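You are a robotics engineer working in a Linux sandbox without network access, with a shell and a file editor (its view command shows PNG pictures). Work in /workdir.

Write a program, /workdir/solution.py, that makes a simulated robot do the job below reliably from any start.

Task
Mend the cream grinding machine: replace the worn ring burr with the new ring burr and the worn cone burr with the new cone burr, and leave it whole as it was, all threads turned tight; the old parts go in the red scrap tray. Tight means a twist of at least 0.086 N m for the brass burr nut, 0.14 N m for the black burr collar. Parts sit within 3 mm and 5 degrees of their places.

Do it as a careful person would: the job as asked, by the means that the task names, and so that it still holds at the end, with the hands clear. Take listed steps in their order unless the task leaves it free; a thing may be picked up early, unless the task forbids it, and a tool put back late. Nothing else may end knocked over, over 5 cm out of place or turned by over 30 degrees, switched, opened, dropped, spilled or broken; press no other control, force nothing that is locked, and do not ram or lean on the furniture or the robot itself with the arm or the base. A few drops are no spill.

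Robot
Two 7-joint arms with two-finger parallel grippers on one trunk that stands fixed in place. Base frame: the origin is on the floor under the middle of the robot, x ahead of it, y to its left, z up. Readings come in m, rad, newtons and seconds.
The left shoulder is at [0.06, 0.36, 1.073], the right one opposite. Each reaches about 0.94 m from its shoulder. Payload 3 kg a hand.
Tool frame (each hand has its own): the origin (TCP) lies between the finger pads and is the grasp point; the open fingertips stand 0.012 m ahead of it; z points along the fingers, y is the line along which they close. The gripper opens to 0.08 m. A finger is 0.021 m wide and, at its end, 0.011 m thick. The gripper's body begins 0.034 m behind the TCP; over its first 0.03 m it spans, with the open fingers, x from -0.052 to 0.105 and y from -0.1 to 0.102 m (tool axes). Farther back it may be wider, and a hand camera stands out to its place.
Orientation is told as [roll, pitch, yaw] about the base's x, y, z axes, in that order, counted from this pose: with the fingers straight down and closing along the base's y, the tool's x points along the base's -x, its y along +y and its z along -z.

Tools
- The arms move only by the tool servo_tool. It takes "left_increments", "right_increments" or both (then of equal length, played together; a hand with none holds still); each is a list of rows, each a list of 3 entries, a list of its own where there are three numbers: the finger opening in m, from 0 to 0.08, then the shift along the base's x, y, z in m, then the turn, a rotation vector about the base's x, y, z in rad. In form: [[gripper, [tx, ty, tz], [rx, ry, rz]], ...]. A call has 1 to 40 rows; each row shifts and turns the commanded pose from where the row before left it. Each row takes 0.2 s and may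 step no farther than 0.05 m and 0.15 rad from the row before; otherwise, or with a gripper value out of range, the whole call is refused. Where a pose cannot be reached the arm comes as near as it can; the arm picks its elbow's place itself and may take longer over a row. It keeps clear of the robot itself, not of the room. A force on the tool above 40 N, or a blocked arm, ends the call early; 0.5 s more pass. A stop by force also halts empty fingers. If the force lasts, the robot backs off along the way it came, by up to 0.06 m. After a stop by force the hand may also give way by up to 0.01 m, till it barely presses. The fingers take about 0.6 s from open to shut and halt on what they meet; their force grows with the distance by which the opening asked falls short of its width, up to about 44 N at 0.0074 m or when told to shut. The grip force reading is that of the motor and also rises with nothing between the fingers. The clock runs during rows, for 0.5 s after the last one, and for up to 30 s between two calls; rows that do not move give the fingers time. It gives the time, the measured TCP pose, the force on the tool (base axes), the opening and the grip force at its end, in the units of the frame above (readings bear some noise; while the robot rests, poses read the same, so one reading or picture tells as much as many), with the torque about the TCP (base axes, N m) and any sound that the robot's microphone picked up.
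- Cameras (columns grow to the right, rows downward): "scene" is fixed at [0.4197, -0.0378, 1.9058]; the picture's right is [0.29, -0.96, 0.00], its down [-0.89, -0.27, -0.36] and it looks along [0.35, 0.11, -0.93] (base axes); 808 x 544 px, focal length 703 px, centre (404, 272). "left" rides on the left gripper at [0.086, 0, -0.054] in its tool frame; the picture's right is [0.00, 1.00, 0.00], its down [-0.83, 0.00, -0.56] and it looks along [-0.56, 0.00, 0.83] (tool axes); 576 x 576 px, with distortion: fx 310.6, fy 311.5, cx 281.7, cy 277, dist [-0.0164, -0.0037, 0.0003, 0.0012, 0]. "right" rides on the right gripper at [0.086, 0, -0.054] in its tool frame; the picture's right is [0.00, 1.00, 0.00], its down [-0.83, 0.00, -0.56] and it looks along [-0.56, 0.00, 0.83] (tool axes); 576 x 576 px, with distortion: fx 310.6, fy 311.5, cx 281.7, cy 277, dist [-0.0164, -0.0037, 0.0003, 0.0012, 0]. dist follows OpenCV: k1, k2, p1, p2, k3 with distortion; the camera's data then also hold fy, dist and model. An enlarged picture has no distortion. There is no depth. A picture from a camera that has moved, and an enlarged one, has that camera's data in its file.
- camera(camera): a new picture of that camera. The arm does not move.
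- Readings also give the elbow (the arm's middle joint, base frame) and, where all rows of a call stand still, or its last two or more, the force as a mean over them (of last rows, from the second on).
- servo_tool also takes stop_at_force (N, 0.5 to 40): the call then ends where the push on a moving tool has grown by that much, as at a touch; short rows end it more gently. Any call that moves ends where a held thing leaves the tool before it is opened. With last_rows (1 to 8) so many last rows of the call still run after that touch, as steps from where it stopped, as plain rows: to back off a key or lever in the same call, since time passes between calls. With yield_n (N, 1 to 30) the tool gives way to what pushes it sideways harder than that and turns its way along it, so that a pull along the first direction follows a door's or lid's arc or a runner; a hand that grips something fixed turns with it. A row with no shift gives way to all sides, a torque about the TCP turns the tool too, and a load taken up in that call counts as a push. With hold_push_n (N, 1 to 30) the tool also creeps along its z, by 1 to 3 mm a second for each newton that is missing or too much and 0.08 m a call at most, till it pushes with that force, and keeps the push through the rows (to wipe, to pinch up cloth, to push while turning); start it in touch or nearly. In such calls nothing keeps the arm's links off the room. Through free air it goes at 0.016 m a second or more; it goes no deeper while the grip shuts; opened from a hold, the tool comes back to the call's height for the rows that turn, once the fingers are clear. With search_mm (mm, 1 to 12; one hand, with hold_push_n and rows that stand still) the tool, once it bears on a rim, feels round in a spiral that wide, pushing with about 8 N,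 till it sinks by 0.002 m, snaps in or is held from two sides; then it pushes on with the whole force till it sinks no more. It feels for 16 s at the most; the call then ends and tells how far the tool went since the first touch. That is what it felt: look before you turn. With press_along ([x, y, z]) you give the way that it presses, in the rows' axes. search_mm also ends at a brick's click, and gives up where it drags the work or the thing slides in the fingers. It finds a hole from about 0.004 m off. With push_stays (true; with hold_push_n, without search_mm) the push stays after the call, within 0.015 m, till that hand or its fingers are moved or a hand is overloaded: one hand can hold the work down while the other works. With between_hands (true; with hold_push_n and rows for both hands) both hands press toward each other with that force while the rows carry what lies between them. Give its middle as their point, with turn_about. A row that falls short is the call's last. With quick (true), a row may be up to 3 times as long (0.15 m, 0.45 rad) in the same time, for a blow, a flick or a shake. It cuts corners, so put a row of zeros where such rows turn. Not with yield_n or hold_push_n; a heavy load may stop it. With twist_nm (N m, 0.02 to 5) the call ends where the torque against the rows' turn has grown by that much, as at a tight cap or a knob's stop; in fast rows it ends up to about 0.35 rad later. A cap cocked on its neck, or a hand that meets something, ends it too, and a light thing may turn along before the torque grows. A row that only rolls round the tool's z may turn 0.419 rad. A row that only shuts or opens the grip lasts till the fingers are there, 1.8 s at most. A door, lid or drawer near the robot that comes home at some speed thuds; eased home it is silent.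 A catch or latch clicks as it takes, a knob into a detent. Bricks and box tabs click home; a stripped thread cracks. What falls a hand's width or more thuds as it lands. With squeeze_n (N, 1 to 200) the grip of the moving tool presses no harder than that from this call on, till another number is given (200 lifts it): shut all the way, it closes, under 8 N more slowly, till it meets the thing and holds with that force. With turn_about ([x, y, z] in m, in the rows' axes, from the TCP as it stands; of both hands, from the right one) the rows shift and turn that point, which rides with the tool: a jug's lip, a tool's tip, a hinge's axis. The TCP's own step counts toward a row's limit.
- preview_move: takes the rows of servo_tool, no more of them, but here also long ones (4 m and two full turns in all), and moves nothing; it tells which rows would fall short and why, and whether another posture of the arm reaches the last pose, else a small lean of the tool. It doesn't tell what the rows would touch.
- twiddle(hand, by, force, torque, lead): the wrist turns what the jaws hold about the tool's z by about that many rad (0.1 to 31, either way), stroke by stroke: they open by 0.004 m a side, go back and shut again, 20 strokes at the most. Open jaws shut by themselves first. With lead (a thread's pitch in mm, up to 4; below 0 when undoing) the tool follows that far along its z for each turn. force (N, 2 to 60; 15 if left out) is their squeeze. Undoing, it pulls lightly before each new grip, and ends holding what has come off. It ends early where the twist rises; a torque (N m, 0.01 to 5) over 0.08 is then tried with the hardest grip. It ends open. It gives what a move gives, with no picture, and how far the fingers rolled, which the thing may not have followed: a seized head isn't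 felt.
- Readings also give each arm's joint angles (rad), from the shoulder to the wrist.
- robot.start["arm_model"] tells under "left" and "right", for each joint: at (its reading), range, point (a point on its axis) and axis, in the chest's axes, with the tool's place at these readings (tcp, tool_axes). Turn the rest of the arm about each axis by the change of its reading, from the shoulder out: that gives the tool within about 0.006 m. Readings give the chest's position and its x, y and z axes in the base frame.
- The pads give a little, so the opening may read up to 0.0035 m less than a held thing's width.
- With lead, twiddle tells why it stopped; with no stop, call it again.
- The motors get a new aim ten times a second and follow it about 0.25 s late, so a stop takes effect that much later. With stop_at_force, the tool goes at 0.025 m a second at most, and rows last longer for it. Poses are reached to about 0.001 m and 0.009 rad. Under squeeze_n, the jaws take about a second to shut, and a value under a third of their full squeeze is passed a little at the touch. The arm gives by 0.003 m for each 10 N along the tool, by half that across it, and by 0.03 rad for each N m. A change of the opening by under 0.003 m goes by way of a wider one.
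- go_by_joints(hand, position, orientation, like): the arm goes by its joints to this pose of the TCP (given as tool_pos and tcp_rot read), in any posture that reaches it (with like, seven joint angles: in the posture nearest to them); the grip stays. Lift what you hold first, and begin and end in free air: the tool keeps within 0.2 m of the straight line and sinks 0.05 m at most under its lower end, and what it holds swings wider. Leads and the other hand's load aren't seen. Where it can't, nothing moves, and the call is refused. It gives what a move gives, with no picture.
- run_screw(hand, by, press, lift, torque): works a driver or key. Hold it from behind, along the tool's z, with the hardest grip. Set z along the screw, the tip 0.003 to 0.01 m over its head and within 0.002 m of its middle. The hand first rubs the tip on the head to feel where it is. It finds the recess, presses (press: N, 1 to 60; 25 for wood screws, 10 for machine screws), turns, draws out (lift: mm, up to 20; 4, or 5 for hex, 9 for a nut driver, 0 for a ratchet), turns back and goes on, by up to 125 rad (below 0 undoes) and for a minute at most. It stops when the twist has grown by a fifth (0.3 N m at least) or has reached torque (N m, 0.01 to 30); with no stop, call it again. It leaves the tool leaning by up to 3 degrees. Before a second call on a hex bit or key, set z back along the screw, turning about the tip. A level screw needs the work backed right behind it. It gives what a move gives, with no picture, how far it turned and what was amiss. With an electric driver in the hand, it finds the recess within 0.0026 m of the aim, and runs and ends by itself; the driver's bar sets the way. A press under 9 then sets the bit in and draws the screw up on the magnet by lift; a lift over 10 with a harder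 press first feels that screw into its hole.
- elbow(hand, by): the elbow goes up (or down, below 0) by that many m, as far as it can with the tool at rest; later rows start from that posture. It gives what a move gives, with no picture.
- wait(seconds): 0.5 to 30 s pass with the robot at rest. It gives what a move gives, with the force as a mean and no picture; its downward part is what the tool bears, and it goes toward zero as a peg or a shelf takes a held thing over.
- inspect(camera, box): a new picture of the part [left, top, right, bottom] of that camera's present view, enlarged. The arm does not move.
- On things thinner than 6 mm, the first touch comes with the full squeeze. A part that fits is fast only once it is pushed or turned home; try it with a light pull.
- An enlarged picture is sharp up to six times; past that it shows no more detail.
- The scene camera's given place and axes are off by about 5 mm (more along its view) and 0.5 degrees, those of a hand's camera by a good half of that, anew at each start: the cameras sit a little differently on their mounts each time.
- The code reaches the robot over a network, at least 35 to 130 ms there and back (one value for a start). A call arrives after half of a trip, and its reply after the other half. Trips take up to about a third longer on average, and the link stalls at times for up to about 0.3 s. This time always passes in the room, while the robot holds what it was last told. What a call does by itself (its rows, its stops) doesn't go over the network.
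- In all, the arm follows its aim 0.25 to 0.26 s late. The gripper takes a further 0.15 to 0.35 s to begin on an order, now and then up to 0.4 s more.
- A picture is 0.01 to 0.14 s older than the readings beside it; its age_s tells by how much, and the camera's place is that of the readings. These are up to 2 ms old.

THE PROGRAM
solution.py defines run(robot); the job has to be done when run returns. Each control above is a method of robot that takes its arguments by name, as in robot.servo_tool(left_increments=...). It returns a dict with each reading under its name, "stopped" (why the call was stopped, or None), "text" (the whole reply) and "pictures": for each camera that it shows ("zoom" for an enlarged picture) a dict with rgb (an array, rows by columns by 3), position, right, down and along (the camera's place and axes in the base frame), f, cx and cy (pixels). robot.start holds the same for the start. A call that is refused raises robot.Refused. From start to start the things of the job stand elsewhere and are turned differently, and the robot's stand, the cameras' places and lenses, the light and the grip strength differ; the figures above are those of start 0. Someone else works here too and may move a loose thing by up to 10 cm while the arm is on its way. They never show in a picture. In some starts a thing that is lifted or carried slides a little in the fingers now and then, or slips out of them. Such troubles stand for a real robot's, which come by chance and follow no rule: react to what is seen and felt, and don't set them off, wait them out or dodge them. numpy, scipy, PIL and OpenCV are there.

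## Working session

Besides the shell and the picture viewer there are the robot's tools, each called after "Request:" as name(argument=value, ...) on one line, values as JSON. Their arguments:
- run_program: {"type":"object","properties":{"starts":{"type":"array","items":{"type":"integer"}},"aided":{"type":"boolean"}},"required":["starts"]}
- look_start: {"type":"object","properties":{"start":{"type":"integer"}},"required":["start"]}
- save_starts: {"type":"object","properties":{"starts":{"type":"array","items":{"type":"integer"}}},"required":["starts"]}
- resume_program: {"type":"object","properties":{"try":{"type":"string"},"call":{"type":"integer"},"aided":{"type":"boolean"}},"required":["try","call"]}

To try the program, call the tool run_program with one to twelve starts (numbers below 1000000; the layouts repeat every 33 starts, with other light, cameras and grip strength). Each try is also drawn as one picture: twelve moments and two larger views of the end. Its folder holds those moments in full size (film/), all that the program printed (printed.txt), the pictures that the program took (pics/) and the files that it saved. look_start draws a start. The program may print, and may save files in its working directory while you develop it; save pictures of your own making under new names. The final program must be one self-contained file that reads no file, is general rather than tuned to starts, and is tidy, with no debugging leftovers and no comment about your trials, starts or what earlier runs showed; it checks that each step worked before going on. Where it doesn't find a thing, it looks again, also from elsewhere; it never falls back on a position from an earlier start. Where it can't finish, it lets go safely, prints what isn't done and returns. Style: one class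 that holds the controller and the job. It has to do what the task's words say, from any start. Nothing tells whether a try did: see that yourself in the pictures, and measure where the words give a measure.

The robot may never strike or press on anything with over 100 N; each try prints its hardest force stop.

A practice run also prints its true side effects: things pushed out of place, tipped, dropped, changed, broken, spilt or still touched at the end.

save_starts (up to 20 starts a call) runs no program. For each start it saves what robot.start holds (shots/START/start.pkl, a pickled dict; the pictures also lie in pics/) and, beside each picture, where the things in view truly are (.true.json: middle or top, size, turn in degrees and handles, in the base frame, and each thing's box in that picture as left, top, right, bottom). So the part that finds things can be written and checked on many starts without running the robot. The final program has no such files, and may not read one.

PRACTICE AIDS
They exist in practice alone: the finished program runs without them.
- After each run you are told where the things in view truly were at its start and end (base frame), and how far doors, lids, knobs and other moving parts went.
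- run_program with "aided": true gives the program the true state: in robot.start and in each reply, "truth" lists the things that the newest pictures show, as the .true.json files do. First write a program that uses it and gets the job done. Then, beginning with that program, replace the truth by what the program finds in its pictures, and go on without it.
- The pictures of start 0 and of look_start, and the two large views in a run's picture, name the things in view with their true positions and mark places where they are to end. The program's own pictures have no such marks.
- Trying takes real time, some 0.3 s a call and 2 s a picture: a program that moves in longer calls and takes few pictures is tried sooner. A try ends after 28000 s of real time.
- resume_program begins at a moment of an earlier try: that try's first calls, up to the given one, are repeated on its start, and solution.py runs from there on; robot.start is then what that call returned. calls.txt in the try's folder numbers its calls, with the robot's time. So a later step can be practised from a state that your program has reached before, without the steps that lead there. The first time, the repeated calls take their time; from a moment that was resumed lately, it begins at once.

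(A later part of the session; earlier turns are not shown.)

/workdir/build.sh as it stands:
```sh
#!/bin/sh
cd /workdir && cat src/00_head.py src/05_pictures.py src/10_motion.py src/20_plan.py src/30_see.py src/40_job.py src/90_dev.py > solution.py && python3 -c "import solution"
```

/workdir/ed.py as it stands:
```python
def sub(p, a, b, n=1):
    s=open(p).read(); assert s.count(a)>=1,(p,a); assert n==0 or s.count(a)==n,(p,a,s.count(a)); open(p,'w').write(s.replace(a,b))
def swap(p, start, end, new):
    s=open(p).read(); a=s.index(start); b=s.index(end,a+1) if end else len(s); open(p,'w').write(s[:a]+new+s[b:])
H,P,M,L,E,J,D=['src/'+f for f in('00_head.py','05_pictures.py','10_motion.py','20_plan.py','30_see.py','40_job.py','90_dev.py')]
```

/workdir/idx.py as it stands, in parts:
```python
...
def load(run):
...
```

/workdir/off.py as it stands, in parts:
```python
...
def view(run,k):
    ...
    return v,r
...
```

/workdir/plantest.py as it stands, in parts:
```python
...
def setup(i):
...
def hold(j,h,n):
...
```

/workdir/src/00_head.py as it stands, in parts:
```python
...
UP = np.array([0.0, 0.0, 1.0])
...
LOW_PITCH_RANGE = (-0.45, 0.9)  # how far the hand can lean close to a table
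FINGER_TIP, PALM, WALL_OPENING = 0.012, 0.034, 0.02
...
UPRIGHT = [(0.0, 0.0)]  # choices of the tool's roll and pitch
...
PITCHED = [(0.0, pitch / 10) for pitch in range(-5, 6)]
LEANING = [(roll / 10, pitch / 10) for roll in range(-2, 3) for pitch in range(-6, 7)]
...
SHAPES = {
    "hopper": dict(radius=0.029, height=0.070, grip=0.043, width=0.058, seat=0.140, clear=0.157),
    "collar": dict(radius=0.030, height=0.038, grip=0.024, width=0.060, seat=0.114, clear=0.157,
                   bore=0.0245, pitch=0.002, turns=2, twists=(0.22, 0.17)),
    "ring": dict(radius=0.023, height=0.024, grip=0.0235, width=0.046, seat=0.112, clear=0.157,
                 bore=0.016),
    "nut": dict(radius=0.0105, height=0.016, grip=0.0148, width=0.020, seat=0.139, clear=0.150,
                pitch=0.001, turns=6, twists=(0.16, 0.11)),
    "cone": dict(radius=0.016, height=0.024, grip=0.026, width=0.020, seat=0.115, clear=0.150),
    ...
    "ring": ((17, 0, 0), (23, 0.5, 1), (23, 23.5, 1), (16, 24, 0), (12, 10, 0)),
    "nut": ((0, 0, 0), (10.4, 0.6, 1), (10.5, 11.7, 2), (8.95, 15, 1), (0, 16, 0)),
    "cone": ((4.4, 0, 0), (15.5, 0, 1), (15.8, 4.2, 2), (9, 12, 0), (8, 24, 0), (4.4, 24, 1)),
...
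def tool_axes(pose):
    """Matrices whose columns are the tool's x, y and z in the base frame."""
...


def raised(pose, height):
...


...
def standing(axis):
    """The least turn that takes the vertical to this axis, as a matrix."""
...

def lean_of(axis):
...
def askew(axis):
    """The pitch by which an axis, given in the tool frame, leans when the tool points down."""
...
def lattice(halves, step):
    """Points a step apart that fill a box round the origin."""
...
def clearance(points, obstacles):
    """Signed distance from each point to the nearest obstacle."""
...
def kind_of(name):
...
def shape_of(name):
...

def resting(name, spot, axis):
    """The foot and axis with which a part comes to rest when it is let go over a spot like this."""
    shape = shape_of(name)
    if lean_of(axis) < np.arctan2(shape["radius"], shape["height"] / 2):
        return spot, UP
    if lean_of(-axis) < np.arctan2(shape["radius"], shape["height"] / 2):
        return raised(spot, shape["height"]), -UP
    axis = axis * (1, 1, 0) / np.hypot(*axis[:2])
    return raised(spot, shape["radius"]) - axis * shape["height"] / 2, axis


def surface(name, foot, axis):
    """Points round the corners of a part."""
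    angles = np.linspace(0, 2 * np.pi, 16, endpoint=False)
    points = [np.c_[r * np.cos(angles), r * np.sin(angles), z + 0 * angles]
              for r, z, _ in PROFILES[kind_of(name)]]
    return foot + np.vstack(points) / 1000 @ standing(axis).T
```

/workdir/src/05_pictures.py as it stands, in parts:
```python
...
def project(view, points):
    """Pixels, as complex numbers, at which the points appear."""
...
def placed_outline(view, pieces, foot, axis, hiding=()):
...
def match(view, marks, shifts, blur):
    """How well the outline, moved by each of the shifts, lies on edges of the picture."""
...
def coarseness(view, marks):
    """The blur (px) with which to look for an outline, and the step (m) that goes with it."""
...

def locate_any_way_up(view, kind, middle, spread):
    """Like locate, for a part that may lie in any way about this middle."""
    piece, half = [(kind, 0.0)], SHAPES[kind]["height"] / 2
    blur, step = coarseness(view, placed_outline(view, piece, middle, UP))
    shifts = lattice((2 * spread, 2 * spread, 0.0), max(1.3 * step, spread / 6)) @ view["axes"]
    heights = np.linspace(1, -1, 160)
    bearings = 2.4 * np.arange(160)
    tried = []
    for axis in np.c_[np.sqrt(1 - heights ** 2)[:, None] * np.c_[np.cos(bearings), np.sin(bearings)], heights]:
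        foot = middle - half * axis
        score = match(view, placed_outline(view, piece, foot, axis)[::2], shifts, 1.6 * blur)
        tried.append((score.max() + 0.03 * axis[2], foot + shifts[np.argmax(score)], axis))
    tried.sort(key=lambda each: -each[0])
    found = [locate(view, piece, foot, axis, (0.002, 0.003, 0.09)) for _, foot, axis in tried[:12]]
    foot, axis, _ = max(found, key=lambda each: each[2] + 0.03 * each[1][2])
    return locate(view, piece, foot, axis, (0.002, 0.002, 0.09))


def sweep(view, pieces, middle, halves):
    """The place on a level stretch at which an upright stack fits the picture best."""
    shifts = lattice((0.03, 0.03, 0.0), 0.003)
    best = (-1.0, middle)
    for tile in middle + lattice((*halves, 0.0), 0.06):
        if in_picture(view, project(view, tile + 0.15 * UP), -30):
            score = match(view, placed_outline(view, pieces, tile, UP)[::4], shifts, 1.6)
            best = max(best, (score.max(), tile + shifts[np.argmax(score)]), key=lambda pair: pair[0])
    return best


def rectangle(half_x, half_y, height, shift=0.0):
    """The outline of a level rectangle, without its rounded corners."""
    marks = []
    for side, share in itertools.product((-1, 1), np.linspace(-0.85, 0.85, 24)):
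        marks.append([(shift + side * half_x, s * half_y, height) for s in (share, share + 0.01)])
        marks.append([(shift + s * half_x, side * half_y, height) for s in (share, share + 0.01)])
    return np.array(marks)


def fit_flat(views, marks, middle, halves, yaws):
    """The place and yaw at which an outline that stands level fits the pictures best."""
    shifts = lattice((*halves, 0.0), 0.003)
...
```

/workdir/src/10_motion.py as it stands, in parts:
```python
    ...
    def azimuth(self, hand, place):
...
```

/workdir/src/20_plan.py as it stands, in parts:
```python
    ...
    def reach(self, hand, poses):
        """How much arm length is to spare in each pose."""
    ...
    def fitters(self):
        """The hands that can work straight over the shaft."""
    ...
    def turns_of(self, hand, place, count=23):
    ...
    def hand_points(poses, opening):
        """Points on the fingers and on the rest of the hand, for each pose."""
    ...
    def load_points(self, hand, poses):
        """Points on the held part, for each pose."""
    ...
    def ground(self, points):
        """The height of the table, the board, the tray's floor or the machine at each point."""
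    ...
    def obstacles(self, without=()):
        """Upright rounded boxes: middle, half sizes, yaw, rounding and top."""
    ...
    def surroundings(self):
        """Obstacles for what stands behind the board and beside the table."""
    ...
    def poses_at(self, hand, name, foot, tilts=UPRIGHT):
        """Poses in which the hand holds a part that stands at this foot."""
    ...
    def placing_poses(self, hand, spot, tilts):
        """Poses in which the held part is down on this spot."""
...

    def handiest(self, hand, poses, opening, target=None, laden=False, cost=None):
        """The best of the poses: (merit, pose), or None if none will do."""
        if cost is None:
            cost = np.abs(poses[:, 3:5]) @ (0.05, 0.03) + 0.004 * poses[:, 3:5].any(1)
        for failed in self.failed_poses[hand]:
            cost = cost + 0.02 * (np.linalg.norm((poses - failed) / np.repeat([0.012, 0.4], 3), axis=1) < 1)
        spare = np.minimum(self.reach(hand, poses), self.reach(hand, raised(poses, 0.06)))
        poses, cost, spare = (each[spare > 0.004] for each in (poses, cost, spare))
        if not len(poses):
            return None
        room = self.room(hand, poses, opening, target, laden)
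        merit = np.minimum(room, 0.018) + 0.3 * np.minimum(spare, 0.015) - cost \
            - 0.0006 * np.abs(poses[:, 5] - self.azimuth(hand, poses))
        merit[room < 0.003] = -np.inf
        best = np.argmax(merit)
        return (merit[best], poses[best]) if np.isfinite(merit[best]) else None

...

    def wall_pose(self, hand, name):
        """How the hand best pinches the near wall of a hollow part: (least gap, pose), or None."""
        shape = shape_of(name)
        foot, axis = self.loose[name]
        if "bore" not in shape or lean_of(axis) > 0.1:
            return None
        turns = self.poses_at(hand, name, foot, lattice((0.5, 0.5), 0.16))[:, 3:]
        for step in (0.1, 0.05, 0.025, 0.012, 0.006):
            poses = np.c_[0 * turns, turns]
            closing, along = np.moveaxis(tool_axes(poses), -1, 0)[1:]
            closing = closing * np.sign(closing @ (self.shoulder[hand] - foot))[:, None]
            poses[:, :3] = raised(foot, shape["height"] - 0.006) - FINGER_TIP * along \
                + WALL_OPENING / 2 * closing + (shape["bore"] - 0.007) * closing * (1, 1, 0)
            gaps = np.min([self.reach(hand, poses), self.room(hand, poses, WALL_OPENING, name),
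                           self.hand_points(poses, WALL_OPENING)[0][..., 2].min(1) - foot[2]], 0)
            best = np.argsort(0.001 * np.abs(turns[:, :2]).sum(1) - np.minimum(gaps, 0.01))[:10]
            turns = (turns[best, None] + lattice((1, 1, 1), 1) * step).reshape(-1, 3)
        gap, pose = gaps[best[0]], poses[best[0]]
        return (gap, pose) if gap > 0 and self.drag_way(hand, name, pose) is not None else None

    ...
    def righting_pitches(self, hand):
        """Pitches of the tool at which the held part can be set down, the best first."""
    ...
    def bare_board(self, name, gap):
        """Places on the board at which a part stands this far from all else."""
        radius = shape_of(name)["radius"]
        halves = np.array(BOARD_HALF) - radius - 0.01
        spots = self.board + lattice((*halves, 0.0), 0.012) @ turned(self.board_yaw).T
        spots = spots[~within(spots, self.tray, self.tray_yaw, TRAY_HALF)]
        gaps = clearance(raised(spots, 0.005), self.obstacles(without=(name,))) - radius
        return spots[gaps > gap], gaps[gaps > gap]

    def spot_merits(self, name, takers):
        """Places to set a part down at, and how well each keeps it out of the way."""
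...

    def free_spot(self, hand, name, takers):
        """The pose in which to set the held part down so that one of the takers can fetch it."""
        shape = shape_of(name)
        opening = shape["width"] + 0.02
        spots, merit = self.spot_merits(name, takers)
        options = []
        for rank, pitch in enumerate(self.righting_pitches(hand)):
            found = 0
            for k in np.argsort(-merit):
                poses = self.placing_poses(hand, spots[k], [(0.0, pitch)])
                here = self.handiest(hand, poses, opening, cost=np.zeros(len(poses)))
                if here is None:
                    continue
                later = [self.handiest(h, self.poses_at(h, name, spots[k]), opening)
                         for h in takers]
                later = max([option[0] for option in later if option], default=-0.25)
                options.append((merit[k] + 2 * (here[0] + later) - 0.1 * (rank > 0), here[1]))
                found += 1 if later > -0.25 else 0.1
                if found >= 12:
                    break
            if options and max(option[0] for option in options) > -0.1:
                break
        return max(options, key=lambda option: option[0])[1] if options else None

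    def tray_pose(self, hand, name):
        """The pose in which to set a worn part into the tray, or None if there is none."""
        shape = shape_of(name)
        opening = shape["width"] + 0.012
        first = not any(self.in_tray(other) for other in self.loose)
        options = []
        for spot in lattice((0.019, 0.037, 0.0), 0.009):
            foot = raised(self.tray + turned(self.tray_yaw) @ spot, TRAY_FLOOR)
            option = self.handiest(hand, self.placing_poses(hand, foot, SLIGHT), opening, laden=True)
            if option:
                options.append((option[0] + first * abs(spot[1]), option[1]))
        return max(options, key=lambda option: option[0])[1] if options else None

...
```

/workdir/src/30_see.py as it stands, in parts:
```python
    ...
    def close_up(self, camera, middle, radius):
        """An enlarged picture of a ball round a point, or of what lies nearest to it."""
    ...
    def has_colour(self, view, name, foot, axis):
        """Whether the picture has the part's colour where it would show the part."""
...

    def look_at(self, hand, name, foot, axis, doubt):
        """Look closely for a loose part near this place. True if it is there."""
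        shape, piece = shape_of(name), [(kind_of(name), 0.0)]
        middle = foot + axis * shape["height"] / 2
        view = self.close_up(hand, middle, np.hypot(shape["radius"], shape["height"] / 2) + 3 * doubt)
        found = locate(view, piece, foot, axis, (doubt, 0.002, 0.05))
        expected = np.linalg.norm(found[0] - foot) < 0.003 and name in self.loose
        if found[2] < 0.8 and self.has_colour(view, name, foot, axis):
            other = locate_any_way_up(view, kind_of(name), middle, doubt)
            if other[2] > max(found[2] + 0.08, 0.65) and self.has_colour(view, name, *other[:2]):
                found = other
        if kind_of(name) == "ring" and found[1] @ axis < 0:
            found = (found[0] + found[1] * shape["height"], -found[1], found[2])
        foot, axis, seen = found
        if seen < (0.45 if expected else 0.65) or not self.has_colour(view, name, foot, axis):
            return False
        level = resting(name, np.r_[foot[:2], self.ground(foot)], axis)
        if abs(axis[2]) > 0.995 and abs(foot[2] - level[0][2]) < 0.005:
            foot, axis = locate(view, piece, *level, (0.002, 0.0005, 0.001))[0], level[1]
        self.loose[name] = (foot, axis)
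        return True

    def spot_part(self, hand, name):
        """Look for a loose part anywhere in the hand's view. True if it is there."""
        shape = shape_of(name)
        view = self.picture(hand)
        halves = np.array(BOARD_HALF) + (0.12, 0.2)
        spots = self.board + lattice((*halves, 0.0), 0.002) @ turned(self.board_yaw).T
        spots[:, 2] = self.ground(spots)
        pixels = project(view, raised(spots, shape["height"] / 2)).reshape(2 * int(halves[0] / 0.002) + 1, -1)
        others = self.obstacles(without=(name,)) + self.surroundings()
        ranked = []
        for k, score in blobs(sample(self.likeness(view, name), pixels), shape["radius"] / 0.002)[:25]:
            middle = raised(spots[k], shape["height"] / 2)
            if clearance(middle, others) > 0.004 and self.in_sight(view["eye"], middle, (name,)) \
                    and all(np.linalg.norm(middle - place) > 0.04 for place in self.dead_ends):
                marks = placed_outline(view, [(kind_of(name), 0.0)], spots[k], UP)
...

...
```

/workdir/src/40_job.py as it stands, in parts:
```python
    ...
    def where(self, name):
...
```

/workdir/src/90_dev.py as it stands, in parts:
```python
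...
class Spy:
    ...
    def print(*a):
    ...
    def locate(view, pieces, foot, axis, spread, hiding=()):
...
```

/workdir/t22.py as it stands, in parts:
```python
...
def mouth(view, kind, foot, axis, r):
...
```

```bash
cd /workdir && cat > /tmp/e.py <<'E'
from ed import *
sub(L,'''        gaps = clearance(raised(spots, 0.005), self.obstacles(without=(name,))) - radius
''','''        others = self.obstacles(without=(name,)) + self.surroundings()
        gaps = clearance(raised(spots, 0.005), others) - radius
''')
sub(H,'''    "nut": ((0, 0, 0), (10.4, 0.6, 1),''','''    "nut": ((0, 12, 0), (3, 12, 0), (3, 0.8, 1), (3.8, 0, 1), (9.5, 0, 1), (10.4, 0.8, 1),
            ''')
sub(H,'            (10.5, 11.7, 2)'.replace('            ','             '),'            (10.5, 11.7, 2)')
sub(H,'bore=0.016),','bore=0.016, mouth=0.0175),')
sub(H,'pitch=0.001, turns=6,','mouth=0.0038, pitch=0.001, turns=6,')
swap(P,'def locate_any_way_up(','def sweep(','''def locate_any_way_up(view, kind, middle, spread):
    """Like locate, for a part that may lie in any way about this middle."""
    piece, half = [(kind, 0.0)], SHAPES[kind]["height"] / 2
    blur, step = coarseness(view, placed_outline(view, piece, middle, UP))
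    shifts = lattice((2 * spread, 2 * spread, 0.0), max(1.3 * step, spread / 6)) @ view["axes"]
    found = []
    for heights, tilt, favour in ((np.r_[1, -1, np.zeros(34)], 0.04, 0.1),  # at rest on a level
                                  (np.linspace(0.98, -0.98, 140), 0.09, 0.0)):
        bearings, widths = 2.4 * np.arange(len(heights)), np.sqrt(1 - heights ** 2)
        tried = []
        for axis in np.c_[widths * np.cos(bearings), widths * np.sin(bearings), heights]:
            foot = middle - half * axis
            score = match(view, placed_outline(view, piece, foot, axis)[::2], shifts, 1.6 * blur)
            tried.append((score.max() + 0.03 * axis[2], foot + shifts[np.argmax(score)], axis))
        for _, foot, axis in sorted(tried, key=lambda each: -each[0])[:7]:
            foot, axis, seen = locate(view, piece, foot, axis, (0.002, 0.003, tilt))
            found.append((seen + favour + 0.03 * axis[2], foot, axis, tilt))
    _, foot, axis, tilt = max(found, key=lambda each: each[0])
    return locate(view, piece, foot, axis, (0.002, 0.002, tilt))


def is_reversed(view, kind, foot, axis, expected):
    """Whether a part whose two ends have much the same outline is really the other way round.

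    Only its foot has a round mouth. If neither end faces the camera, the expected axis decides."""
    shape = SHAPES[kind]
    if "mouth" not in shape:
        return False
    foot_is_near = (foot + axis * shape["height"] / 2 - view["eye"]) @ axis > 0
    end = foot if foot_is_near else foot + axis * shape["height"]
    if abs((end - view["eye"]) @ axis) < 0.62 * np.linalg.norm(end - view["eye"]):
        return axis @ expected < -0.5
    angles = np.linspace(0, 2 * np.pi, 60, endpoint=False)[:, None] + (0, 0.01)
    rim = shape["mouth"] * np.stack([np.cos(angles), np.sin(angles), 0 * angles], -1)
    shifts = lattice((0.0012, 0.0012, 0.0), 0.0003) @ view["axes"]
    blur = 2.5 if np.linalg.norm(end - view["eye"]) < 0.0002 * view["f"] else 1.2
    return foot_is_near != (match(view, end + rim @ standing(axis).T, shifts, blur).max() > 0.35)


''')
swap(E,'    def look_at(self, hand, name','    def spot_part(','''    def look_at(self, hand, name, foot, axis, doubt):
        """Look closely for a loose part near this place. True if it is there."""
        shape, kind = shape_of(name), kind_of(name)
        piece, middle = [(kind, 0.0)], foot + axis * shape["height"] / 2
        view = self.close_up(hand, middle, np.hypot(shape["radius"], shape["height"] / 2) + 3 * doubt)
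        found = locate(view, piece, foot, axis, (doubt, 0.002, 0.05))
        expected = np.linalg.norm(found[0] - foot) < 0.003 and name in self.loose
        if found[2] < 0.8 and self.has_colour(view, name, foot, axis):
            other = locate_any_way_up(view, kind, middle, doubt)
            if other[2] > max(found[2] + 0.08, 0.65) and self.has_colour(view, name, *other[:2]):
                found = other
        if found[2] < (0.45 if expected else 0.65) or not self.has_colour(view, name, *found[:2]):
            return False
        if is_reversed(view, kind, *found[:2], axis):
            found = locate(view, piece, found[0] + found[1] * shape["height"], -found[1],
                           (0.002, 0.002, 0.09))
        foot, axis, seen = found
        level = resting(name, np.r_[foot[:2], self.ground(foot)], axis)
        if abs(axis[2]) > 0.96 and abs(foot[2] - level[0][2]) < 0.005:
            settled = locate(view, piece, *level, (0.002, 0.0005, 0.001))
            if abs(axis[2]) > 0.995 or settled[2] > seen - 0.05:
                foot, axis = settled[0], level[1]
        self.loose[name] = (foot, axis)
        return True

''')
E
python3 /tmp/e.py && sh build.sh && grep -n -A2 '"nut": ((0' src/00_head.py; cat > t23.py <<'E'
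# offline look_at on stored close-ups, seeded as after a drop (upright at the true spot)
import off, idx, glob, numpy as np, solution as S, pickle, base64, sys, time
NAMES={'brass burr nut':'nut','new ring burr':'new ring','worn ring burr':'worn ring','new cone burr':'new cone','worn cone burr':'worn cone','black burr collar':'collar','bean hopper':'hopper'}
def job_of(r):
    j=object.__new__(S.BurrChange); j.__dict__.update(pickle.loads(base64.b64decode(r['state']))); return j
if __name__=='__main__':
  rng=np.random.default_rng(0)
  for run in sys.argv[2:]:
    for k,r in enumerate(idx.load('runs/'+run)):
        if r['kind']!='zoom' or not any(t in r['tag'] for t in('look_at>','mend>close')): continue
        v,r=off.view(run,k); size=complex(*v['rgb'].shape[1::-1])
        for t in r['truth']:
            name=NAMES.get(t['name'])
            if not name or (sys.argv[1]=='tilted')!=(t['tilt']>3): continue
            mid=np.array(t['centre'])
            if abs(S.project(v,mid)-size/2)>0.25*size.imag or mid[2]>0.85: continue
            j=job_of(r); j.close_up=lambda *a: v; j.loose.pop(name,None)
            seed=np.r_[mid[:2]+rng.normal(0,0.002,2),j.ground(mid)]
            t0=time.time(); ok=j.look_at(r['hand'],name,seed,S.UP,0.006)
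            out=''
            if ok:
                f,a=j.loose[name]; lean=np.degrees(S.lean_of(a)); e=(f+a*S.shape_of(name)['height']/2-mid)*1000
                out=f"lean {lean:.0f} bearing {np.degrees(np.arctan2(a[1],a[0])):.0f} err {e.round(1)}"+(' <<<' if abs(lean-t['tilt'])>12 or np.linalg.norm(e)>4 else '')
            print(run[4:],k,name,'tilt',t['tilt'],'d %.2f'%np.linalg.norm(v['eye']-mid),ok,out,'%.1fs'%(time.time()-t0),flush=True)
E
(timeout 570 python3 t23.py tilted 022_start3 022_start8 022_start14 > o1 2>&1 &) ; timeout 570 python3 t23.py tilted 022_start11 022_start13 022_start7 > o2 2>&1; sleep 5; cat o1 o2
```

```text
62:    "nut": ((0, 12, 0), (3, 12, 0), (3, 0.8, 1), (3.8, 0, 1), (9.5, 0, 1), (10.4, 0.8, 1),
63-            (10.5, 11.7, 2), (8.95, 15, 1), (0, 16, 0)),
64-    "cone": ((4.4, 0, 0), (15.5, 0, 1), (15.8, 4.2, 2), (9, 12, 0), (8, 24, 0), (4.4, 24, 1)),
start3 39 nut tilt 90 d 0.16 False  18.6s
start3 41 nut tilt 90 d 0.29 True lean 90 bearing -170 err [ 0.   0.5 -1.3] 4.2s
start3 43 nut tilt 90 d 0.32 True lean 90 bearing -170 err [-0.7  0.7 -1.3] 4.6s
start3 46 nut tilt 90 d 0.14 True lean 89 bearing -170 err [ 0.2  0.6 -1.5] 8.3s
start3 47 nut tilt 90 d 0.14 True lean 91 bearing -171 err [ 0.3  2.5 -1.3] 10.0s
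start3 49 nut tilt 180 d 0.17 True lean 180 bearing -180 err [ 1.6  1.1 -0.1] 11.6s
start3 51 nut tilt 180 d 0.30 True lean 180 bearing -180 err [-0.8  0.4 -0.2] 0.5s
start3 53 nut tilt 180 d 0.38 True lean 180 bearing -180 err [-0.9  0.5 -0.2] 8.4s
start3 56 nut tilt 180 d 0.17 True lean 180 bearing -180 err [ 1.7  1.3 -0.1] 11.5s
start3 60 nut tilt 180 d 0.30 True lean 180 bearing -180 err [-0.6  0.3 -0.2] 0.5s
start3 62 nut tilt 180 d 0.29 True lean 180 bearing -180 err [-0.6  0.7 -0.2] 0.4s
start3 64 nut tilt 180 d 0.38 True lean 180 bearing -180 err [-0.8  0.5 -0.3] 6.8s
start8 29 new ring tilt 90 d 0.13 True lean 91 bearing 135 err [ 0.4  1.2 -0.4] 6.3s
start8 31 new ring tilt 90 d 0.51 True lean 89 bearing -46 err [ 0.4  2.5 -1.9] 2.4s
start8 33 new ring tilt 90 d 0.36 True lean 89 bearing -46 err [ 1.   1.9 -1.9] 3.7s
start8 35 new ring tilt 90 d 0.35 True lean 91 bearing -45 err [1.2 1.1 0.5] 4.0s
start8 36 new ring tilt 90 d 0.15 True lean 90 bearing 135 err [ 0.6  1.3 -0.2] 5.4s
start8 38 new ring tilt 90 d 0.14 True lean 91 bearing 134 err [ 0.   0.4 -0.5] 5.9s
start8 40 new ring tilt 90 d 0.51 True lean 90 bearing 134 err [ 1.1  6.5 -5.5] <<< 2.9s
start8 42 new ring tilt 90 d 0.34 True lean 91 bearing 133 err [ 0.5  1.2 -2. ] 4.0s
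start8 44 new ring tilt 90 d 0.36 True lean 90 bearing 134 err [ 1.3  0.7 -0.4] 3.8s
start8 45 new ring tilt 90 d 0.13 True lean 91 bearing 135 err [-0.3  0.4 -0.2] 5.7s
start8 47 new ring tilt 90 d 0.13 True lean 91 bearing 134 err [ 0.5  1.  -0.3] 6.1s
start8 49 new ring tilt 90 d 0.50 True lean 90 bearing 133 err [ 1.1  6.1 -5.1] <<< 2.7s
start8 51 new ring tilt 90 d 0.35 True lean 89 bearing -47 err [ 1.1  1.3 -1.8] 4.8s
start8 53 new ring tilt 90 d 0.35 True lean 91 bearing -46 err [1.5 0.7 0.1] 4.1s
start8 54 new ring tilt 90 d 0.13 True lean 91 bearing 134 err [ 0.6  1.1 -0.3] 5.3s
start8 56 new ring tilt 90 d 0.13 True lean 91 bearing 134 err [-0.   0.9 -0.3] 5.7s
start8 58 new ring tilt 90 d 0.50 True lean 90 bearing 133 err [ 0.9  6.4 -5.7] <<< 1.6s
start8 60 new ring tilt 90 d 0.35 True lean 91 bearing 133 err [ 0.5  1.4 -2. ] 3.9s
start8 62 new ring tilt 90 d 0.35 True lean 91 bearing -46 err [0.9 0.8 0.2] 3.6s
start8 63 new ring tilt 90 d 0.13 True lean 91 bearing 134 err [-0.1  1.1 -0.3] 5.2s
start8 65 new ring tilt 90 d 0.13 True lean 91 bearing 134 err [-0.1  1.4 -0.2] 3.9s
start8 67 new ring tilt 90 d 0.36 True lean 90 bearing 133 err [ 0.6  1.6 -0.7] 2.3s
start8 69 new ring tilt 90 d 0.50 True lean 90 bearing 133 err [ 0.5  4.4 -3.8] <<< 2.2s
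start8 71 new ring tilt 90 d 0.35 True lean 89 bearing -47 err [ 0.7  1.8 -2.1] 3.9s
start8 72 new ring tilt 90 d 0.14 True lean 91 bearing 133 err [ 0.   1.3 -0.4] 5.2s
start14 29 new cone tilt 106 d 0.13 True lean 106 bearing 157 err [ 0.1  0.6 -0.1] 7.0s
start14 31 new cone tilt 106 d 0.36 True lean 94 bearing 156 err [-0.5  1.4  7.7] <<< 2.2s
start14 35 new cone tilt 106 d 0.38 True lean 105 bearing 157 err [ 0.2  0.7 -1.2] 2.3s
start14 36 new cone tilt 106 d 0.17 True lean 105 bearing 157 err [1.2 0.4 1.1] 5.8s
start14 38 new cone tilt 107 d 0.18 True lean 106 bearing 34 err [ 1.6  0.6 -0.5] 4.7s
start14 40 new cone tilt 107 d 0.36 True lean 106 bearing 34 err [ 1.1 -0.2  1. ] 1.6s
start14 42 new cone tilt 107 d 0.49 True lean 106 bearing 34 err [ 0.2  2.5 -3.6] <<< 1.5s
start14 44 new cone tilt 107 d 0.37 False  1.9s
start14 45 new cone tilt 107 d 0.17 True lean 106 bearing 34 err [ 1.3  0.4 -0.2] 5.2s
start14 47 new cone tilt 107 d 0.17 True lean 106 bearing 34 err [ 1.5  0.8 -0.2] 6.1s
start14 49 new cone tilt 107 d 0.36 True lean 106 bearing 34 err [0.9 0.1 1. ] 2.0s
start14 51 new cone tilt 107 d 0.49 True lean 106 bearing 33 err [-0.1  0.5 -1.5] 1.8s
start14 53 new cone tilt 107 d 0.37 True lean 90 bearing 23 err [ 8.  -4.4 -1.7] <<< 2.4s
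start14 54 new cone tilt 107 d 0.17 True lean 106 bearing 34 err [1.1 0.5 0.9] 5.3s
start14 56 new cone tilt 107 d 0.17 True lean 106 bearing 34 err [ 1.5  0.2 -0.1] 5.5s
start14 58 new cone tilt 107 d 0.36 True lean 106 bearing 35 err [ 0.7 -0.7  0.2] 2.3s
start14 60 new cone tilt 107 d 0.49 True lean 106 bearing 34 err [ 0.   0.8 -2.1] 2.4s
start14 62 new cone tilt 107 d 0.37 False  2.1s
start14 63 new cone tilt 107 d 0.17 True lean 106 bearing 35 err [ 1.2 -0.2  0.9] 5.3s
start14 65 new cone tilt 107 d 0.17 True lean 106 bearing 34 err [1.4 0.3 0.2] 5.6s
start14 67 new cone tilt 107 d 0.36 True lean 106 bearing 35 err [ 1.  -0.6  0.5] 1.8s
start14 69 new cone tilt 107 d 0.49 True lean 106 bearing 34 err [-0.3 -0.1 -1.7] 1.5s
start14 71 new cone tilt 107 d 0.37 True lean 90 bearing 23 err [ 7.8 -4.8 -1.8] <<< 1.5s
start11 38 nut tilt 90 d 0.14 True lean 89 bearing 146 err [ 0.7  0.  -0.9] 11.2s
start11 40 nut tilt 90 d 0.29 True lean 90 bearing 146 err [ 0.7  0.1 -0.9] 3.9s
start11 44 nut tilt 90 d 0.40 True lean 90 bearing -35 err [ 1.8  2.3 -2.8] <<< 3.1s
start11 45 nut tilt 90 d 0.15 True lean 90 bearing 145 err [ 0.7  0.2 -0.5] 9.3s
start11 47 nut tilt 90 d 0.14 True lean 89 bearing 119 err [ 1.5 -0.1 -1.1] 7.9s
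start11 49 nut tilt 90 d 0.29 True lean 90 bearing 119 err [ 1.   0.9 -1. ] 3.1s
start11 53 nut tilt 90 d 0.40 True lean 88 bearing -63 err [ 1.7  0.9 -2.1] 3.3s
start11 54 nut tilt 90 d 0.15 True lean 90 bearing 119 err [ 1.4  0.3 -0.5] 8.6s
start11 56 nut tilt 90 d 0.14 True lean 89 bearing 120 err [ 0.6 -0.5 -1.1] 8.7s
start11 58 nut tilt 90 d 0.29 True lean 90 bearing 120 err [ 0.5 -0.  -1.2] 4.5s
start11 62 nut tilt 90 d 0.40 True lean 88 bearing -62 err [ 1.2  1.5 -2.7] 2.9s
start11 63 nut tilt 90 d 0.15 True lean 90 bearing 120 err [ 0.5  0.1 -0.6] 9.1s
start11 65 nut tilt 90 d 0.14 True lean 89 bearing 121 err [ 1.4 -0.2 -1.2] 7.7s
start11 67 nut tilt 90 d 0.29 True lean 90 bearing 121 err [ 0.7  0.7 -0.4] 3.0s
start11 71 nut tilt 90 d 0.40 True lean 89 bearing -62 err [ 1.9  2.2 -3. ] <<< 2.4s
start11 72 nut tilt 90 d 0.15 True lean 90 bearing 121 err [ 1.2  0.1 -0.7] 8.0s
start11 74 nut tilt 90 d 0.14 True lean 89 bearing 119 err [ 1.1  0.1 -1.2] 7.6s
start11 76 nut tilt 90 d 0.29 True lean 90 bearing 120 err [ 0.5  0.7 -1. ] 3.5s
start11 80 nut tilt 90 d 0.40 True lean 88 bearing -63 err [ 1.2  1.6 -2.6] 2.9s
start11 81 nut tilt 90 d 0.14 True lean 89 bearing 119 err [ 1.1  0.1 -1.1] 10.5s
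start13 32 collar tilt 90 d 0.12 True lean 90 bearing -162 err [ 0.2  0.7 -0.8] 7.0s
start13 36 collar tilt 90 d 0.36 True lean 90 bearing -162 err [-0.5  0.2 -2.1] 5.6s
start13 39 collar tilt 90 d 0.15 True lean 90 bearing -162 err [-0.3  0.  -0.7] 7.0s
start13 41 collar tilt 180 d 0.18 True lean 180 bearing -180 err [ 0.1  0.2 -0.8] 10.4s
start13 43 collar tilt 180 d 0.28 True lean 180 bearing -180 err [-0.4  0.2 -1.2] 7.5s
start13 47 collar tilt 180 d 0.37 True lean 180 bearing -180 err [-0.8 -0.4 -1. ] 6.7s
start13 50 collar tilt 180 d 0.16 True lean 180 bearing -180 err [-0.1  0.4 -1.2] 8.4s
start13 52 collar tilt 90 d 0.13 True lean 90 bearing 5 err [ 0.1  0.4 -1. ] 8.5s
start13 56 collar tilt 90 d 0.35 True lean 91 bearing -175 err [-1.4  0.1 -0.6] 5.6s
start13 59 collar tilt 90 d 0.14 True lean 90 bearing 5 err [-0.4 -0.3 -0.7] 6.3s
start13 63 collar tilt 90 d 0.35 True lean 91 bearing -175 err [-1.4  0.1 -0.5] 6.5s
start13 66 collar tilt 90 d 0.14 True lean 90 bearing 5 err [-0.5 -0.4 -0.8] 7.6s
start7 29 hopper tilt 90 d 0.27 True lean 90 bearing -20 err [ 3.1 -1.3  0.1] 3.7s
start7 33 hopper tilt 90 d 0.33 True lean 90 bearing -20 err [ 3.2 -1.4  0.6] 3.7s
start7 35 hopper tilt 90 d 0.39 True lean 90 bearing -20 err [ 3.9 -2.2 -0.9] <<< 3.5s
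start7 36 hopper tilt 90 d 0.16 True lean 90 bearing -20 err [ 3.4 -0.9 -0. ] 5.6s
start7 38 hopper tilt 180 d 0.13 True lean 180 bearing -180 err [ 0.2  0.4 -4.4] <<< 6.0s
start7 42 hopper tilt 180 d 0.33 True lean 180 bearing -180 err [ 0.1  0.6 -4.5] <<< 4.2s
start7 45 hopper tilt 180 d 0.13 True lean 180 bearing -180 err [ 0.3  0.3 -4.2] <<< 5.6s
start7 47 hopper tilt 90 d 0.17 True lean 90 bearing 160 err [-4.4  1.3  0.3] <<< 6.9s
start7 51 hopper tilt 90 d 0.33 True lean 90 bearing 160 err [-4.3  1.8 -1.3] <<< 5.2s
start7 53 hopper tilt 90 d 0.38 False  4.0s
start7 54 hopper tilt 90 d 0.14 True lean 90 bearing 160 err [-4.4  1.5 -0.2] <<< 6.6s
```

```bash
cd /workdir && (timeout 400 python3 t23.py upright 022_start3 022_start8 022_start14 022_start9 > o1 2>&1 &) ; timeout 400 python3 t23.py upright 022_start11 022_start13 022_start7 > o2 2>&1; sleep 15; cat o1 o2 | grep -v hopper | cut -c1-100
```

```text
start3 21 new ring tilt 0 d 0.32 True lean 0 bearing 0 err [-0.2 -0.2 -0.5] 0.5s
start3 23 new cone tilt 0 d 0.36 True lean 0 bearing 0 err [-0.3 -0.2 -0.2] 0.3s
start3 29 collar tilt 0 d 0.15 True lean 0 bearing 0 err [ 0.2  0.2 -0.4] 0.8s
start3 33 worn ring tilt 0 d 0.14 True lean 0 bearing 0 err [ 0.4  0.5 -0.2] 0.5s
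start3 36 nut tilt 0 d 0.15 True lean 0 bearing 0 err [ 0.2  0.3 -0. ] 0.4s
start3 37 nut tilt 0 d 0.14 True lean 0 bearing 0 err [ 0.1 -0.  -0.2] 0.4s
start8 21 new ring tilt 0 d 0.36 True lean 0 bearing 0 err [0.8 0.2 0. ] 0.4s
start8 23 new cone tilt 0 d 0.36 True lean 0 bearing 0 err [ 0.6  0.3 -0.1] 0.3s
start8 27 new ring tilt 0 d 0.17 True lean 0 bearing 0 err [ 1.3 -0.   0.3] 0.3s
start8 74 new ring tilt 0 d 0.18 True lean 0 bearing 0 err [1.9 0.5 0.2] 0.4s
start8 76 new ring tilt 0 d 0.29 True lean 0 bearing 0 err [ 1.1  0.6 -0.2] 0.3s
start8 78 new ring tilt 0 d 0.37 True lean 0 bearing 0 err [ 1.4  0.4 -0.2] 0.3s
start8 80 new ring tilt 0 d 0.51 False  2.4s
start14 21 new ring tilt 0 d 0.42 True lean 0 bearing 0 err [ 1.3 -0.5  0.1] 0.3s
start14 23 new cone tilt 0 d 0.36 True lean 0 bearing 0 err [ 0.7 -0.6 -0.1] 0.3s
start14 27 new cone tilt 0 d 0.16 True lean 0 bearing 0 err [1.1 0.  0.1] 0.4s
start14 74 new cone tilt 0 d 0.13 True lean 0 bearing 0 err [-0.3  0.6  0.3] 0.3s
start14 76 new cone tilt 0 d 0.29 True lean 0 bearing 0 err [ 0.8 -0.3  0.1] 0.3s
start14 78 new cone tilt 0 d 0.36 True lean 0 bearing 0 err [ 0.9 -0.3  0.1] 0.3s
start14 80 new cone tilt 0 d 0.50 True lean 0 bearing 0 err [-0.7 -2.   0.3] 1.6s
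start9 21 new ring tilt 0 d 0.35 True lean 0 bearing 0 err [-0.5 -0.  -0.4] 0.2s
start9 23 new cone tilt 0 d 0.33 True lean 0 bearing 0 err [-0.6  0.2 -0.2] 0.2s
start9 45 new ring tilt 0 d 0.35 True lean 0 bearing 0 err [-0.4  0.1 -0.4] 0.3s
start9 54 new ring tilt 0 d 0.38 True lean 0 bearing 0 err [-1.3  0.  -0.3] 0.3s
start11 21 new ring tilt 0 d 0.36 True lean 0 bearing 0 err [ 0.6  0.3 -0.3] 0.7s
start11 23 new cone tilt 0 d 0.36 True lean 0 bearing 0 err [ 0.5  0.1 -0.1] 0.3s
start11 29 collar tilt 0 d 0.14 True lean 0 bearing 0 err [-0.1  0.4 -0.2] 0.6s
start11 32 worn ring tilt 0 d 0.15 True lean 0 bearing 0 err [ 0.5 -0.1 -0. ] 0.5s
start11 35 nut tilt 0 d 0.15 True lean 0 bearing 0 err [0.1 0.1 0.2] 0.5s
start11 36 nut tilt 0 d 0.17 True lean 0 bearing 0 err [-0.7  0.2  0.2] 9.6s
start11 83 nut tilt 0 d 0.17 True lean 0 bearing 0 err [-0.6 -0.3  0.2] 0.4s
start11 85 nut tilt 0 d 0.30 True lean 0 bearing 0 err [ 0.9  0.8 -0. ] 0.4s
start11 89 nut tilt 0 d 0.40 True lean 0 bearing 0 err [ 0.3  0.2 -0.1] 0.3s
start13 21 new ring tilt 0 d 0.35 True lean 0 bearing 0 err [-0.5  0.3 -0.8] 0.3s
start13 23 new cone tilt 0 d 0.35 True lean 0 bearing 0 err [-0.7  0.5 -0.4] 0.4s
start13 29 collar tilt 0 d 0.15 True lean 0 bearing 0 err [-0.1  0.5 -0.7] 0.7s
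start13 30 collar tilt 0 d 0.16 True lean 0 bearing 0 err [-0.   0.5 -0.7] 0.6s
start13 68 collar tilt 0 d 0.17 True lean 0 bearing 0 err [ 0.2  0.  -0.7] 0.7s
start13 72 collar tilt 0 d 0.37 True lean 0 bearing 0 err [-0.6 -0.1 -0.8] 0.5s
start7 21 new ring tilt 0 d 0.41 True lean 0 bearing 0 err [ 0.4  0.  -0.6] 0.3s
start7 23 new cone tilt 0 d 0.37 True lean 0 bearing 0 err [ 0.1  0.4 -0.7] 0.2s
```

```bash
cd /workdir && cat > /tmp/e.py <<'E'
from ed import *
swap(L,'    def handiest(self','    def wall_pose(','''    def merits(self, hand, poses, opening, target=None, laden=False, cost=None):
        """How handy each of the poses is: minus infinity if it will not do."""
        if cost is None:
            cost = np.abs(poses[:, 3:5]) @ (0.05, 0.03) + 0.004 * poses[:, 3:5].any(1)
        for failed in self.failed_poses[hand]:
            cost = cost + 0.02 * (np.linalg.norm((poses - failed) / np.repeat([0.012, 0.4], 3), axis=1) < 1)
        spare = np.minimum(self.reach(hand, poses), self.reach(hand, raised(poses, 0.06)))
        room = np.zeros(len(poses))
        if spare.max() > 0.004:
            room[spare > 0.004] = self.room(hand, poses[spare > 0.004], opening, target, laden)
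        merit = np.minimum(room, 0.018) + 0.3 * np.minimum(spare, 0.015) - cost \\
            - 0.0006 * np.abs(poses[:, 5] - self.azimuth(hand, poses))
        return np.where(room < 0.003, -np.inf, merit)

    def handiest(self, hand, poses, *conditions, **more):
        """The best of the poses: (merit, pose), or None if none will do."""
        merit = self.merits(hand, poses, *conditions, **more)
        return (merit.max(), poses[np.argmax(merit)]) if np.isfinite(merit.max()) else None

    def pick_pose(self, hand, name):
        """How the hand can best get at a loose part: (merit, pose), or None."""
        foot, axis = self.loose[name]
        if lean_of(axis) > 0.1:
            return self.righting_pose(hand, name, foot, axis)
        for tilts in (UPRIGHT, PITCHED, LEANING):
            poses = self.poses_at(hand, name, foot, tilts)
            option = self.handiest(hand, poses, shape_of(name)["width"] + 0.02, name)
            if option and option[0] > (0.009 if tilts is UPRIGHT else 0.0):
                break
        return option

    def righting_pose(self, hand, name, foot, axis):
        """How to grip a part that is not upright, so that a turn about the closing line rights it."""
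        shape = shape_of(name)
        opening = shape["width"] + 0.02
        yaws = self.turns_of(hand, foot)
        if lean_of(axis) < 3.0:
            across = np.arctan2(axis[1], axis[0]) + np.pi * np.arange(-3, 4)
            yaws = across[(yaws[0] < across) & (across < yaws[-1])]
        pitches = np.r_[np.clip((lean_of(axis), -lean_of(axis)), -0.8, 0.8), np.linspace(-0.8, 0.8, 17)]
        shifts = np.array([0.0, -0.2, 0.2]) * shape["height"]
        shifts, pitches, yaws = np.array(list(itertools.product(shifts, pitches, yaws))).T
        poses = np.c_[foot + np.outer(shape["grip"] - 0.006 + shifts, axis), 0 * yaws, pitches, yaws]
        along = tool_axes(poses)[..., 2]
        behind = np.sum(poses[:, :3] * along, 1) - np.min(along @ surface(name, foot, axis).T, 1)
        back = np.maximum(behind - PALM - 0.002, 0)
        poses[:, :3] -= (back + 0.006)[:, None] * along
        tips = self.hand_points(poses, opening)[0]
        lift = np.maximum(np.max(self.ground(tips) + 0.002 - tips[..., 2], 1), 0)
        poses[:, 2] += lift
        lean = askew(axis @ tool_axes(poses))
        remains = np.abs(lean + np.clip(-lean, *LOW_PITCH_RANGE))
        more_moves = np.digitize(remains, (0.75 * tipping(name), np.pi - 1.2 * tipping(name)))
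        cost = 0.012 * np.abs(lean) + 0.004 * (np.abs(lean) > 0.01) + 0.03 * remains \\
            + 0.03 * more_moves + lift + 2 * back + 0.5 * np.abs(shifts)
        return self.handiest(hand, poses, opening, name, cost=cost)

''')
swap(L,'    def free_spot(self','    def tray_pose(','''    def ease_of_fetching(self, name, foot, axis, takers):
        """The merit of the best pose in which one of the takers could get at a part here."""
        options = [self.righting_pose(hand, name, foot, axis) if axis[2] < 1 else
                   self.handiest(hand, self.poses_at(hand, name, foot), shape_of(name)["width"] + 0.02)
                   for hand in takers]
        return max([option[0] for option in options if option], default=-0.25)

    def free_spot(self, hand, name, takers):
        """The pose in which to set the held part down so that one of the takers can fetch it."""
        spots, merit = self.spot_merits(name, takers)
        held_axis = self.in_hand[hand][1]
        apart = 0.01 if abs(askew(held_axis)) < 0.1 else 0.04
        best = (-np.inf, None)
        for rank, pitch in enumerate(self.righting_pitches(hand)):
            tried, found = [], 0
            for k in np.argsort(-merit):
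                if any(np.linalg.norm(spots[k] - spot) < apart for spot in tried):
                    continue
                poses = self.placing_poses(hand, spots[k], [(0.0, pitch)])
                here = self.merits(hand, poses, shape_of(name)["width"] + 0.02, cost=0.0)
                if not np.isfinite(here.max()):
                    continue
                for j in [j for j in np.argsort(-here) if np.isfinite(here[j])]:
                    foot, axis = resting(name, spots[k], tool_axes(poses[j]) @ held_axis)
                    later = self.ease_of_fetching(name, foot, axis, takers)
                    option = (merit[k] + 2 * (here[j] + later) - 0.1 * (rank > 0), poses[j])
                    best = max(best, option, key=lambda each: each[0])
                    if abs(axis[2]) == 1:  # on its end, the yaw makes no difference
                        break
                tried.append(spots[k])
                found += 1 if later > -0.25 else 0.1
                if found >= 12:
                    break
            if best[0] > -0.1:
                break
        return best[1]

''')
swap(H,'def resting(name','def surface(','''def tipping(name):
    """The lean from which a part no longer falls back onto its end."""
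    return np.arctan2(shape_of(name)["radius"], shape_of(name)["height"] / 2)


def resting(name, spot, axis):
    """The foot and axis with which a part comes to rest when it is let go over a spot like this."""
    shape = shape_of(name)
    if lean_of(axis) < tipping(name):
        return spot, UP
    if lean_of(-axis) < tipping(name):
        return raised(spot, shape["height"]), -UP
    axis = axis * (1, 1, 0) / np.hypot(*axis[:2])
    return raised(spot, shape["radius"]) - axis * shape["height"] / 2, axis


''')
E
python3 /tmp/e.py && sh build.sh && cat > rtest.py <<'E'
# kinematic simulation of righting from random tumbled states
import sys,time,numpy as np,solution as S,plantest
rng=np.random.default_rng(int(sys.argv[1]))
for case in range(int(sys.argv[2])):
    i=int(rng.integers(33)); j=plantest.setup(i); f=j.fitters(); h=f[-1]
    name=rng.choice(['nut','nut','hopper','collar','new ring','new cone'])
    for n in reversed(S.OLD_BUILD):
        j.fitted.remove(n)
        if n.startswith('worn'): j.loose[n]=(j.tray+(0,0.03 if 'ring' in n else -0.03,0.004),S.UP); continue
        plantest.hold(j,h,n); p=j.free_spot(h,n,f); j.loose[n]=(np.r_[p[:2],j.ground(p[:3])],S.UP); j.held[h]=None
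        if n==name: break
    spots,_=j.bare_board(name,0.01); spots=spots[np.linalg.norm(spots-j.machine,axis=1)<0.2]
    spot=spots[rng.integers(len(spots))]; a=rng.uniform(0,6.28)
    axis=-S.UP if rng.random()<0.6 else np.array([np.cos(a),np.sin(a),0])
    j.loose[name]=S.resting(name,spot,axis)
    out=[]; t0=time.time()
    for step in range(6):
        if j.loose[name][1][2]==1: break
        o={hh:j.pick_pose(hh,name) for hh in S.HANDS}; o={k:v for k,v in o.items() if v}
        if not o: out.append('NO PICK'); break
        hh=max(o,key=lambda k:o[k][0]+0.01*(k in f)); pose=o[hh][1]
        foot,ax=j.loose.pop(name); A=S.tool_axes(pose)
        j.held[hh]=name; j.in_hand[hh]=((foot-pose[:3])@A,ax@A)
        p=j.free_spot(hh,name,f)
        if p is None: out.append('NO SPOT'); break
        sp=j.load_points(hh,p[None])[0].mean(0); sp[2]=j.ground(sp)
        ax=S.tool_axes(p)@j.in_hand[hh][1]; j.held[hh]=None
        j.loose[name]=S.resting(name,sp,ax)
        out.append(f"{hh[0]} {pose[4]:.2f}>{p[4]:.2f} {np.degrees(S.lean_of(ax)):.0f}° {(sp-j.machine)[:2].round(2)}")
    print(i,name,(spot-j.machine)[:2].round(2),axis.round(1),f,'|',' ; '.join(out),f'{time.time()-t0:.0f}s',flush=True)
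E
(timeout 500 python3 rtest.py 1 16 > o1 2>&1 &) ; timeout 500 python3 rtest.py 2 16 > o2 2>&1; sleep 20; cat o1 o2
```

```text
15 collar [0.1 0.1] [0.6 0.8 0. ] ['left', 'right'] | l 0.00>0.90 38° [0.08 0.16] 1s
31 nut [-0.   -0.12] [-0.9  0.5  0. ] ['left', 'right'] | NO PICK 0s
8 hopper [0.08 0.1 ] [1.  0.2 0. ] ['left', 'right'] | l 0.00>0.90 38° [-0.06 -0.17] 0s
18 new cone [ 0.08 -0.04] [-0.5  0.9  0. ] ['left', 'right'] | NO PICK 0s
4 nut [-0.08 -0.11] [-0. -0. -1.] ['right'] | NO PICK 0s
14 new cone [-0.04  0.1 ] [-0.1  1.   0. ] ['left', 'right'] | l -0.30>0.90 21° [-0.05  0.14] 0s
2 nut [ 0.04 -0.14] [ 1.  -0.1  0. ] ['left'] | NO PICK 0s
16 nut [ 0.1  -0.07] [-0. -0. -1.] ['left', 'right'] | r 0.80>-0.30 117° [-0.11  0.19] ; l -0.30>0.75 30° [0.12 0.2 ] 23s
23 nut [ 0.01 -0.12] [-0. -0. -1.] ['left', 'right'] | NO PICK 1s
32 hopper [ 0.07 -0.1 ] [ 0.2 -1.   0. ] ['right'] | r -0.30>0.90 21° [-0.06 -0.17] 1s
25 new cone [ 0.01 -0.14] [-0. -0. -1.] ['left', 'right'] | r 0.50>-0.45 126° [-0.08  0.18] ; l 0.80>-0.45 18° [-0.02  0.14] 8s
1 hopper [-0.08 -0.13] [-0.6 -0.8  0. ] ['left', 'right'] | l 0.80>-0.45 18° [-0.06 -0.17] 1s
7 collar [0.1  0.05] [-0. -0. -1.] ['left', 'right'] | NO PICK 0s
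8 new ring [0.06 0.13] [-0. -0. -1.] ['left', 'right'] | l 0.70>-0.45 114° [-0.    0.22] ; l 0.80>-0.45 18° [0.01 0.16] 12s
17 new ring [-0.05  0.19] [-0. -0. -1.] ['left', 'right'] | l 0.80>-0.45 108° [0.04 0.2 ] ; l 0.80>-0.45 18° [0.07 0.16] 14s
22 collar [0.1 0.1] [-0. -0. -1.] ['left', 'right'] | l -0.50>0.90 100° [-0.09  0.16] ; l 0.80>-0.45 18° [-0.09  0.16] 6s
27 nut [-0.09 -0.08] [-0. -0. -1.] ['left', 'right'] | NO PICK 1s
9 hopper [0.07 0.17] [-0. -0. -1.] ['right'] | l -0.60>0.90 94° [-0.09 -0.2 ] ; r -0.50>0.90 10° [-0.06 -0.17] 3s
29 nut [0.07 0.1 ] [-0. -0. -1.] ['left', 'right'] | l -0.30>0.90 111° [-0.11  0.26] ; l -0.30>0.75 30° [-0.09  0.23] 11s
9 nut [-0.06  0.13] [-0.9  0.4  0. ] ['right'] | r -0.30>0.75 30° [-0.   -0.31] 14s
31 hopper [-0.03 -0.18] [ 1.  -0.2  0. ] ['left', 'right'] | r -0.20>0.90 27° [-0.06 -0.17] 1s
20 hopper [-0.03 -0.12] [-0. -0. -1.] ['left', 'right'] | r -0.60>0.90 94° [-0.09 -0.2 ] ; l 0.80>-0.45 18° [-0.06 -0.17] 10s
19 collar [ 0.1  -0.13] [-0. -0. -1.] ['left'] | NO PICK 0s
29 new cone [0.13 0.11] [-1.   0.2  0. ] ['left', 'right'] | NO PICK 0s
23 nut [0.07 0.1 ] [0.3 1.  0. ] ['left', 'right'] | NO PICK 0s
3 collar [0.1  0.01] [ 0.6 -0.8  0. ] ['right'] | NO PICK 0s
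14 hopper [ 0.04 -0.13] [-0.8 -0.6  0. ] ['left', 'right'] | NO PICK 0s
17 nut [ 0.02 -0.19] [ 0.8 -0.6  0. ] ['left', 'right'] | NO PICK 0s
2 new ring [0.03 0.1 ] [-0. -0. -1.] ['left'] | l -0.40>0.90 106° [-0.1  -0.18] ; l -0.40>0.90 16° [-0.06 -0.16] 8s
16 new ring [0.07 0.17] [-0. -0. -1.] ['left', 'right'] | l 0.70>-0.45 114° [-0.    0.23] ; l 0.80>-0.45 18° [-0.    0.16] 14s
16 nut [0.06 0.12] [-1.   0.3  0. ] ['left', 'right'] | NO PICK 0s
23 nut [ 0.13 -0.01] [-0.7  0.7  0. ] ['left', 'right'] | NO PICK 0s
```

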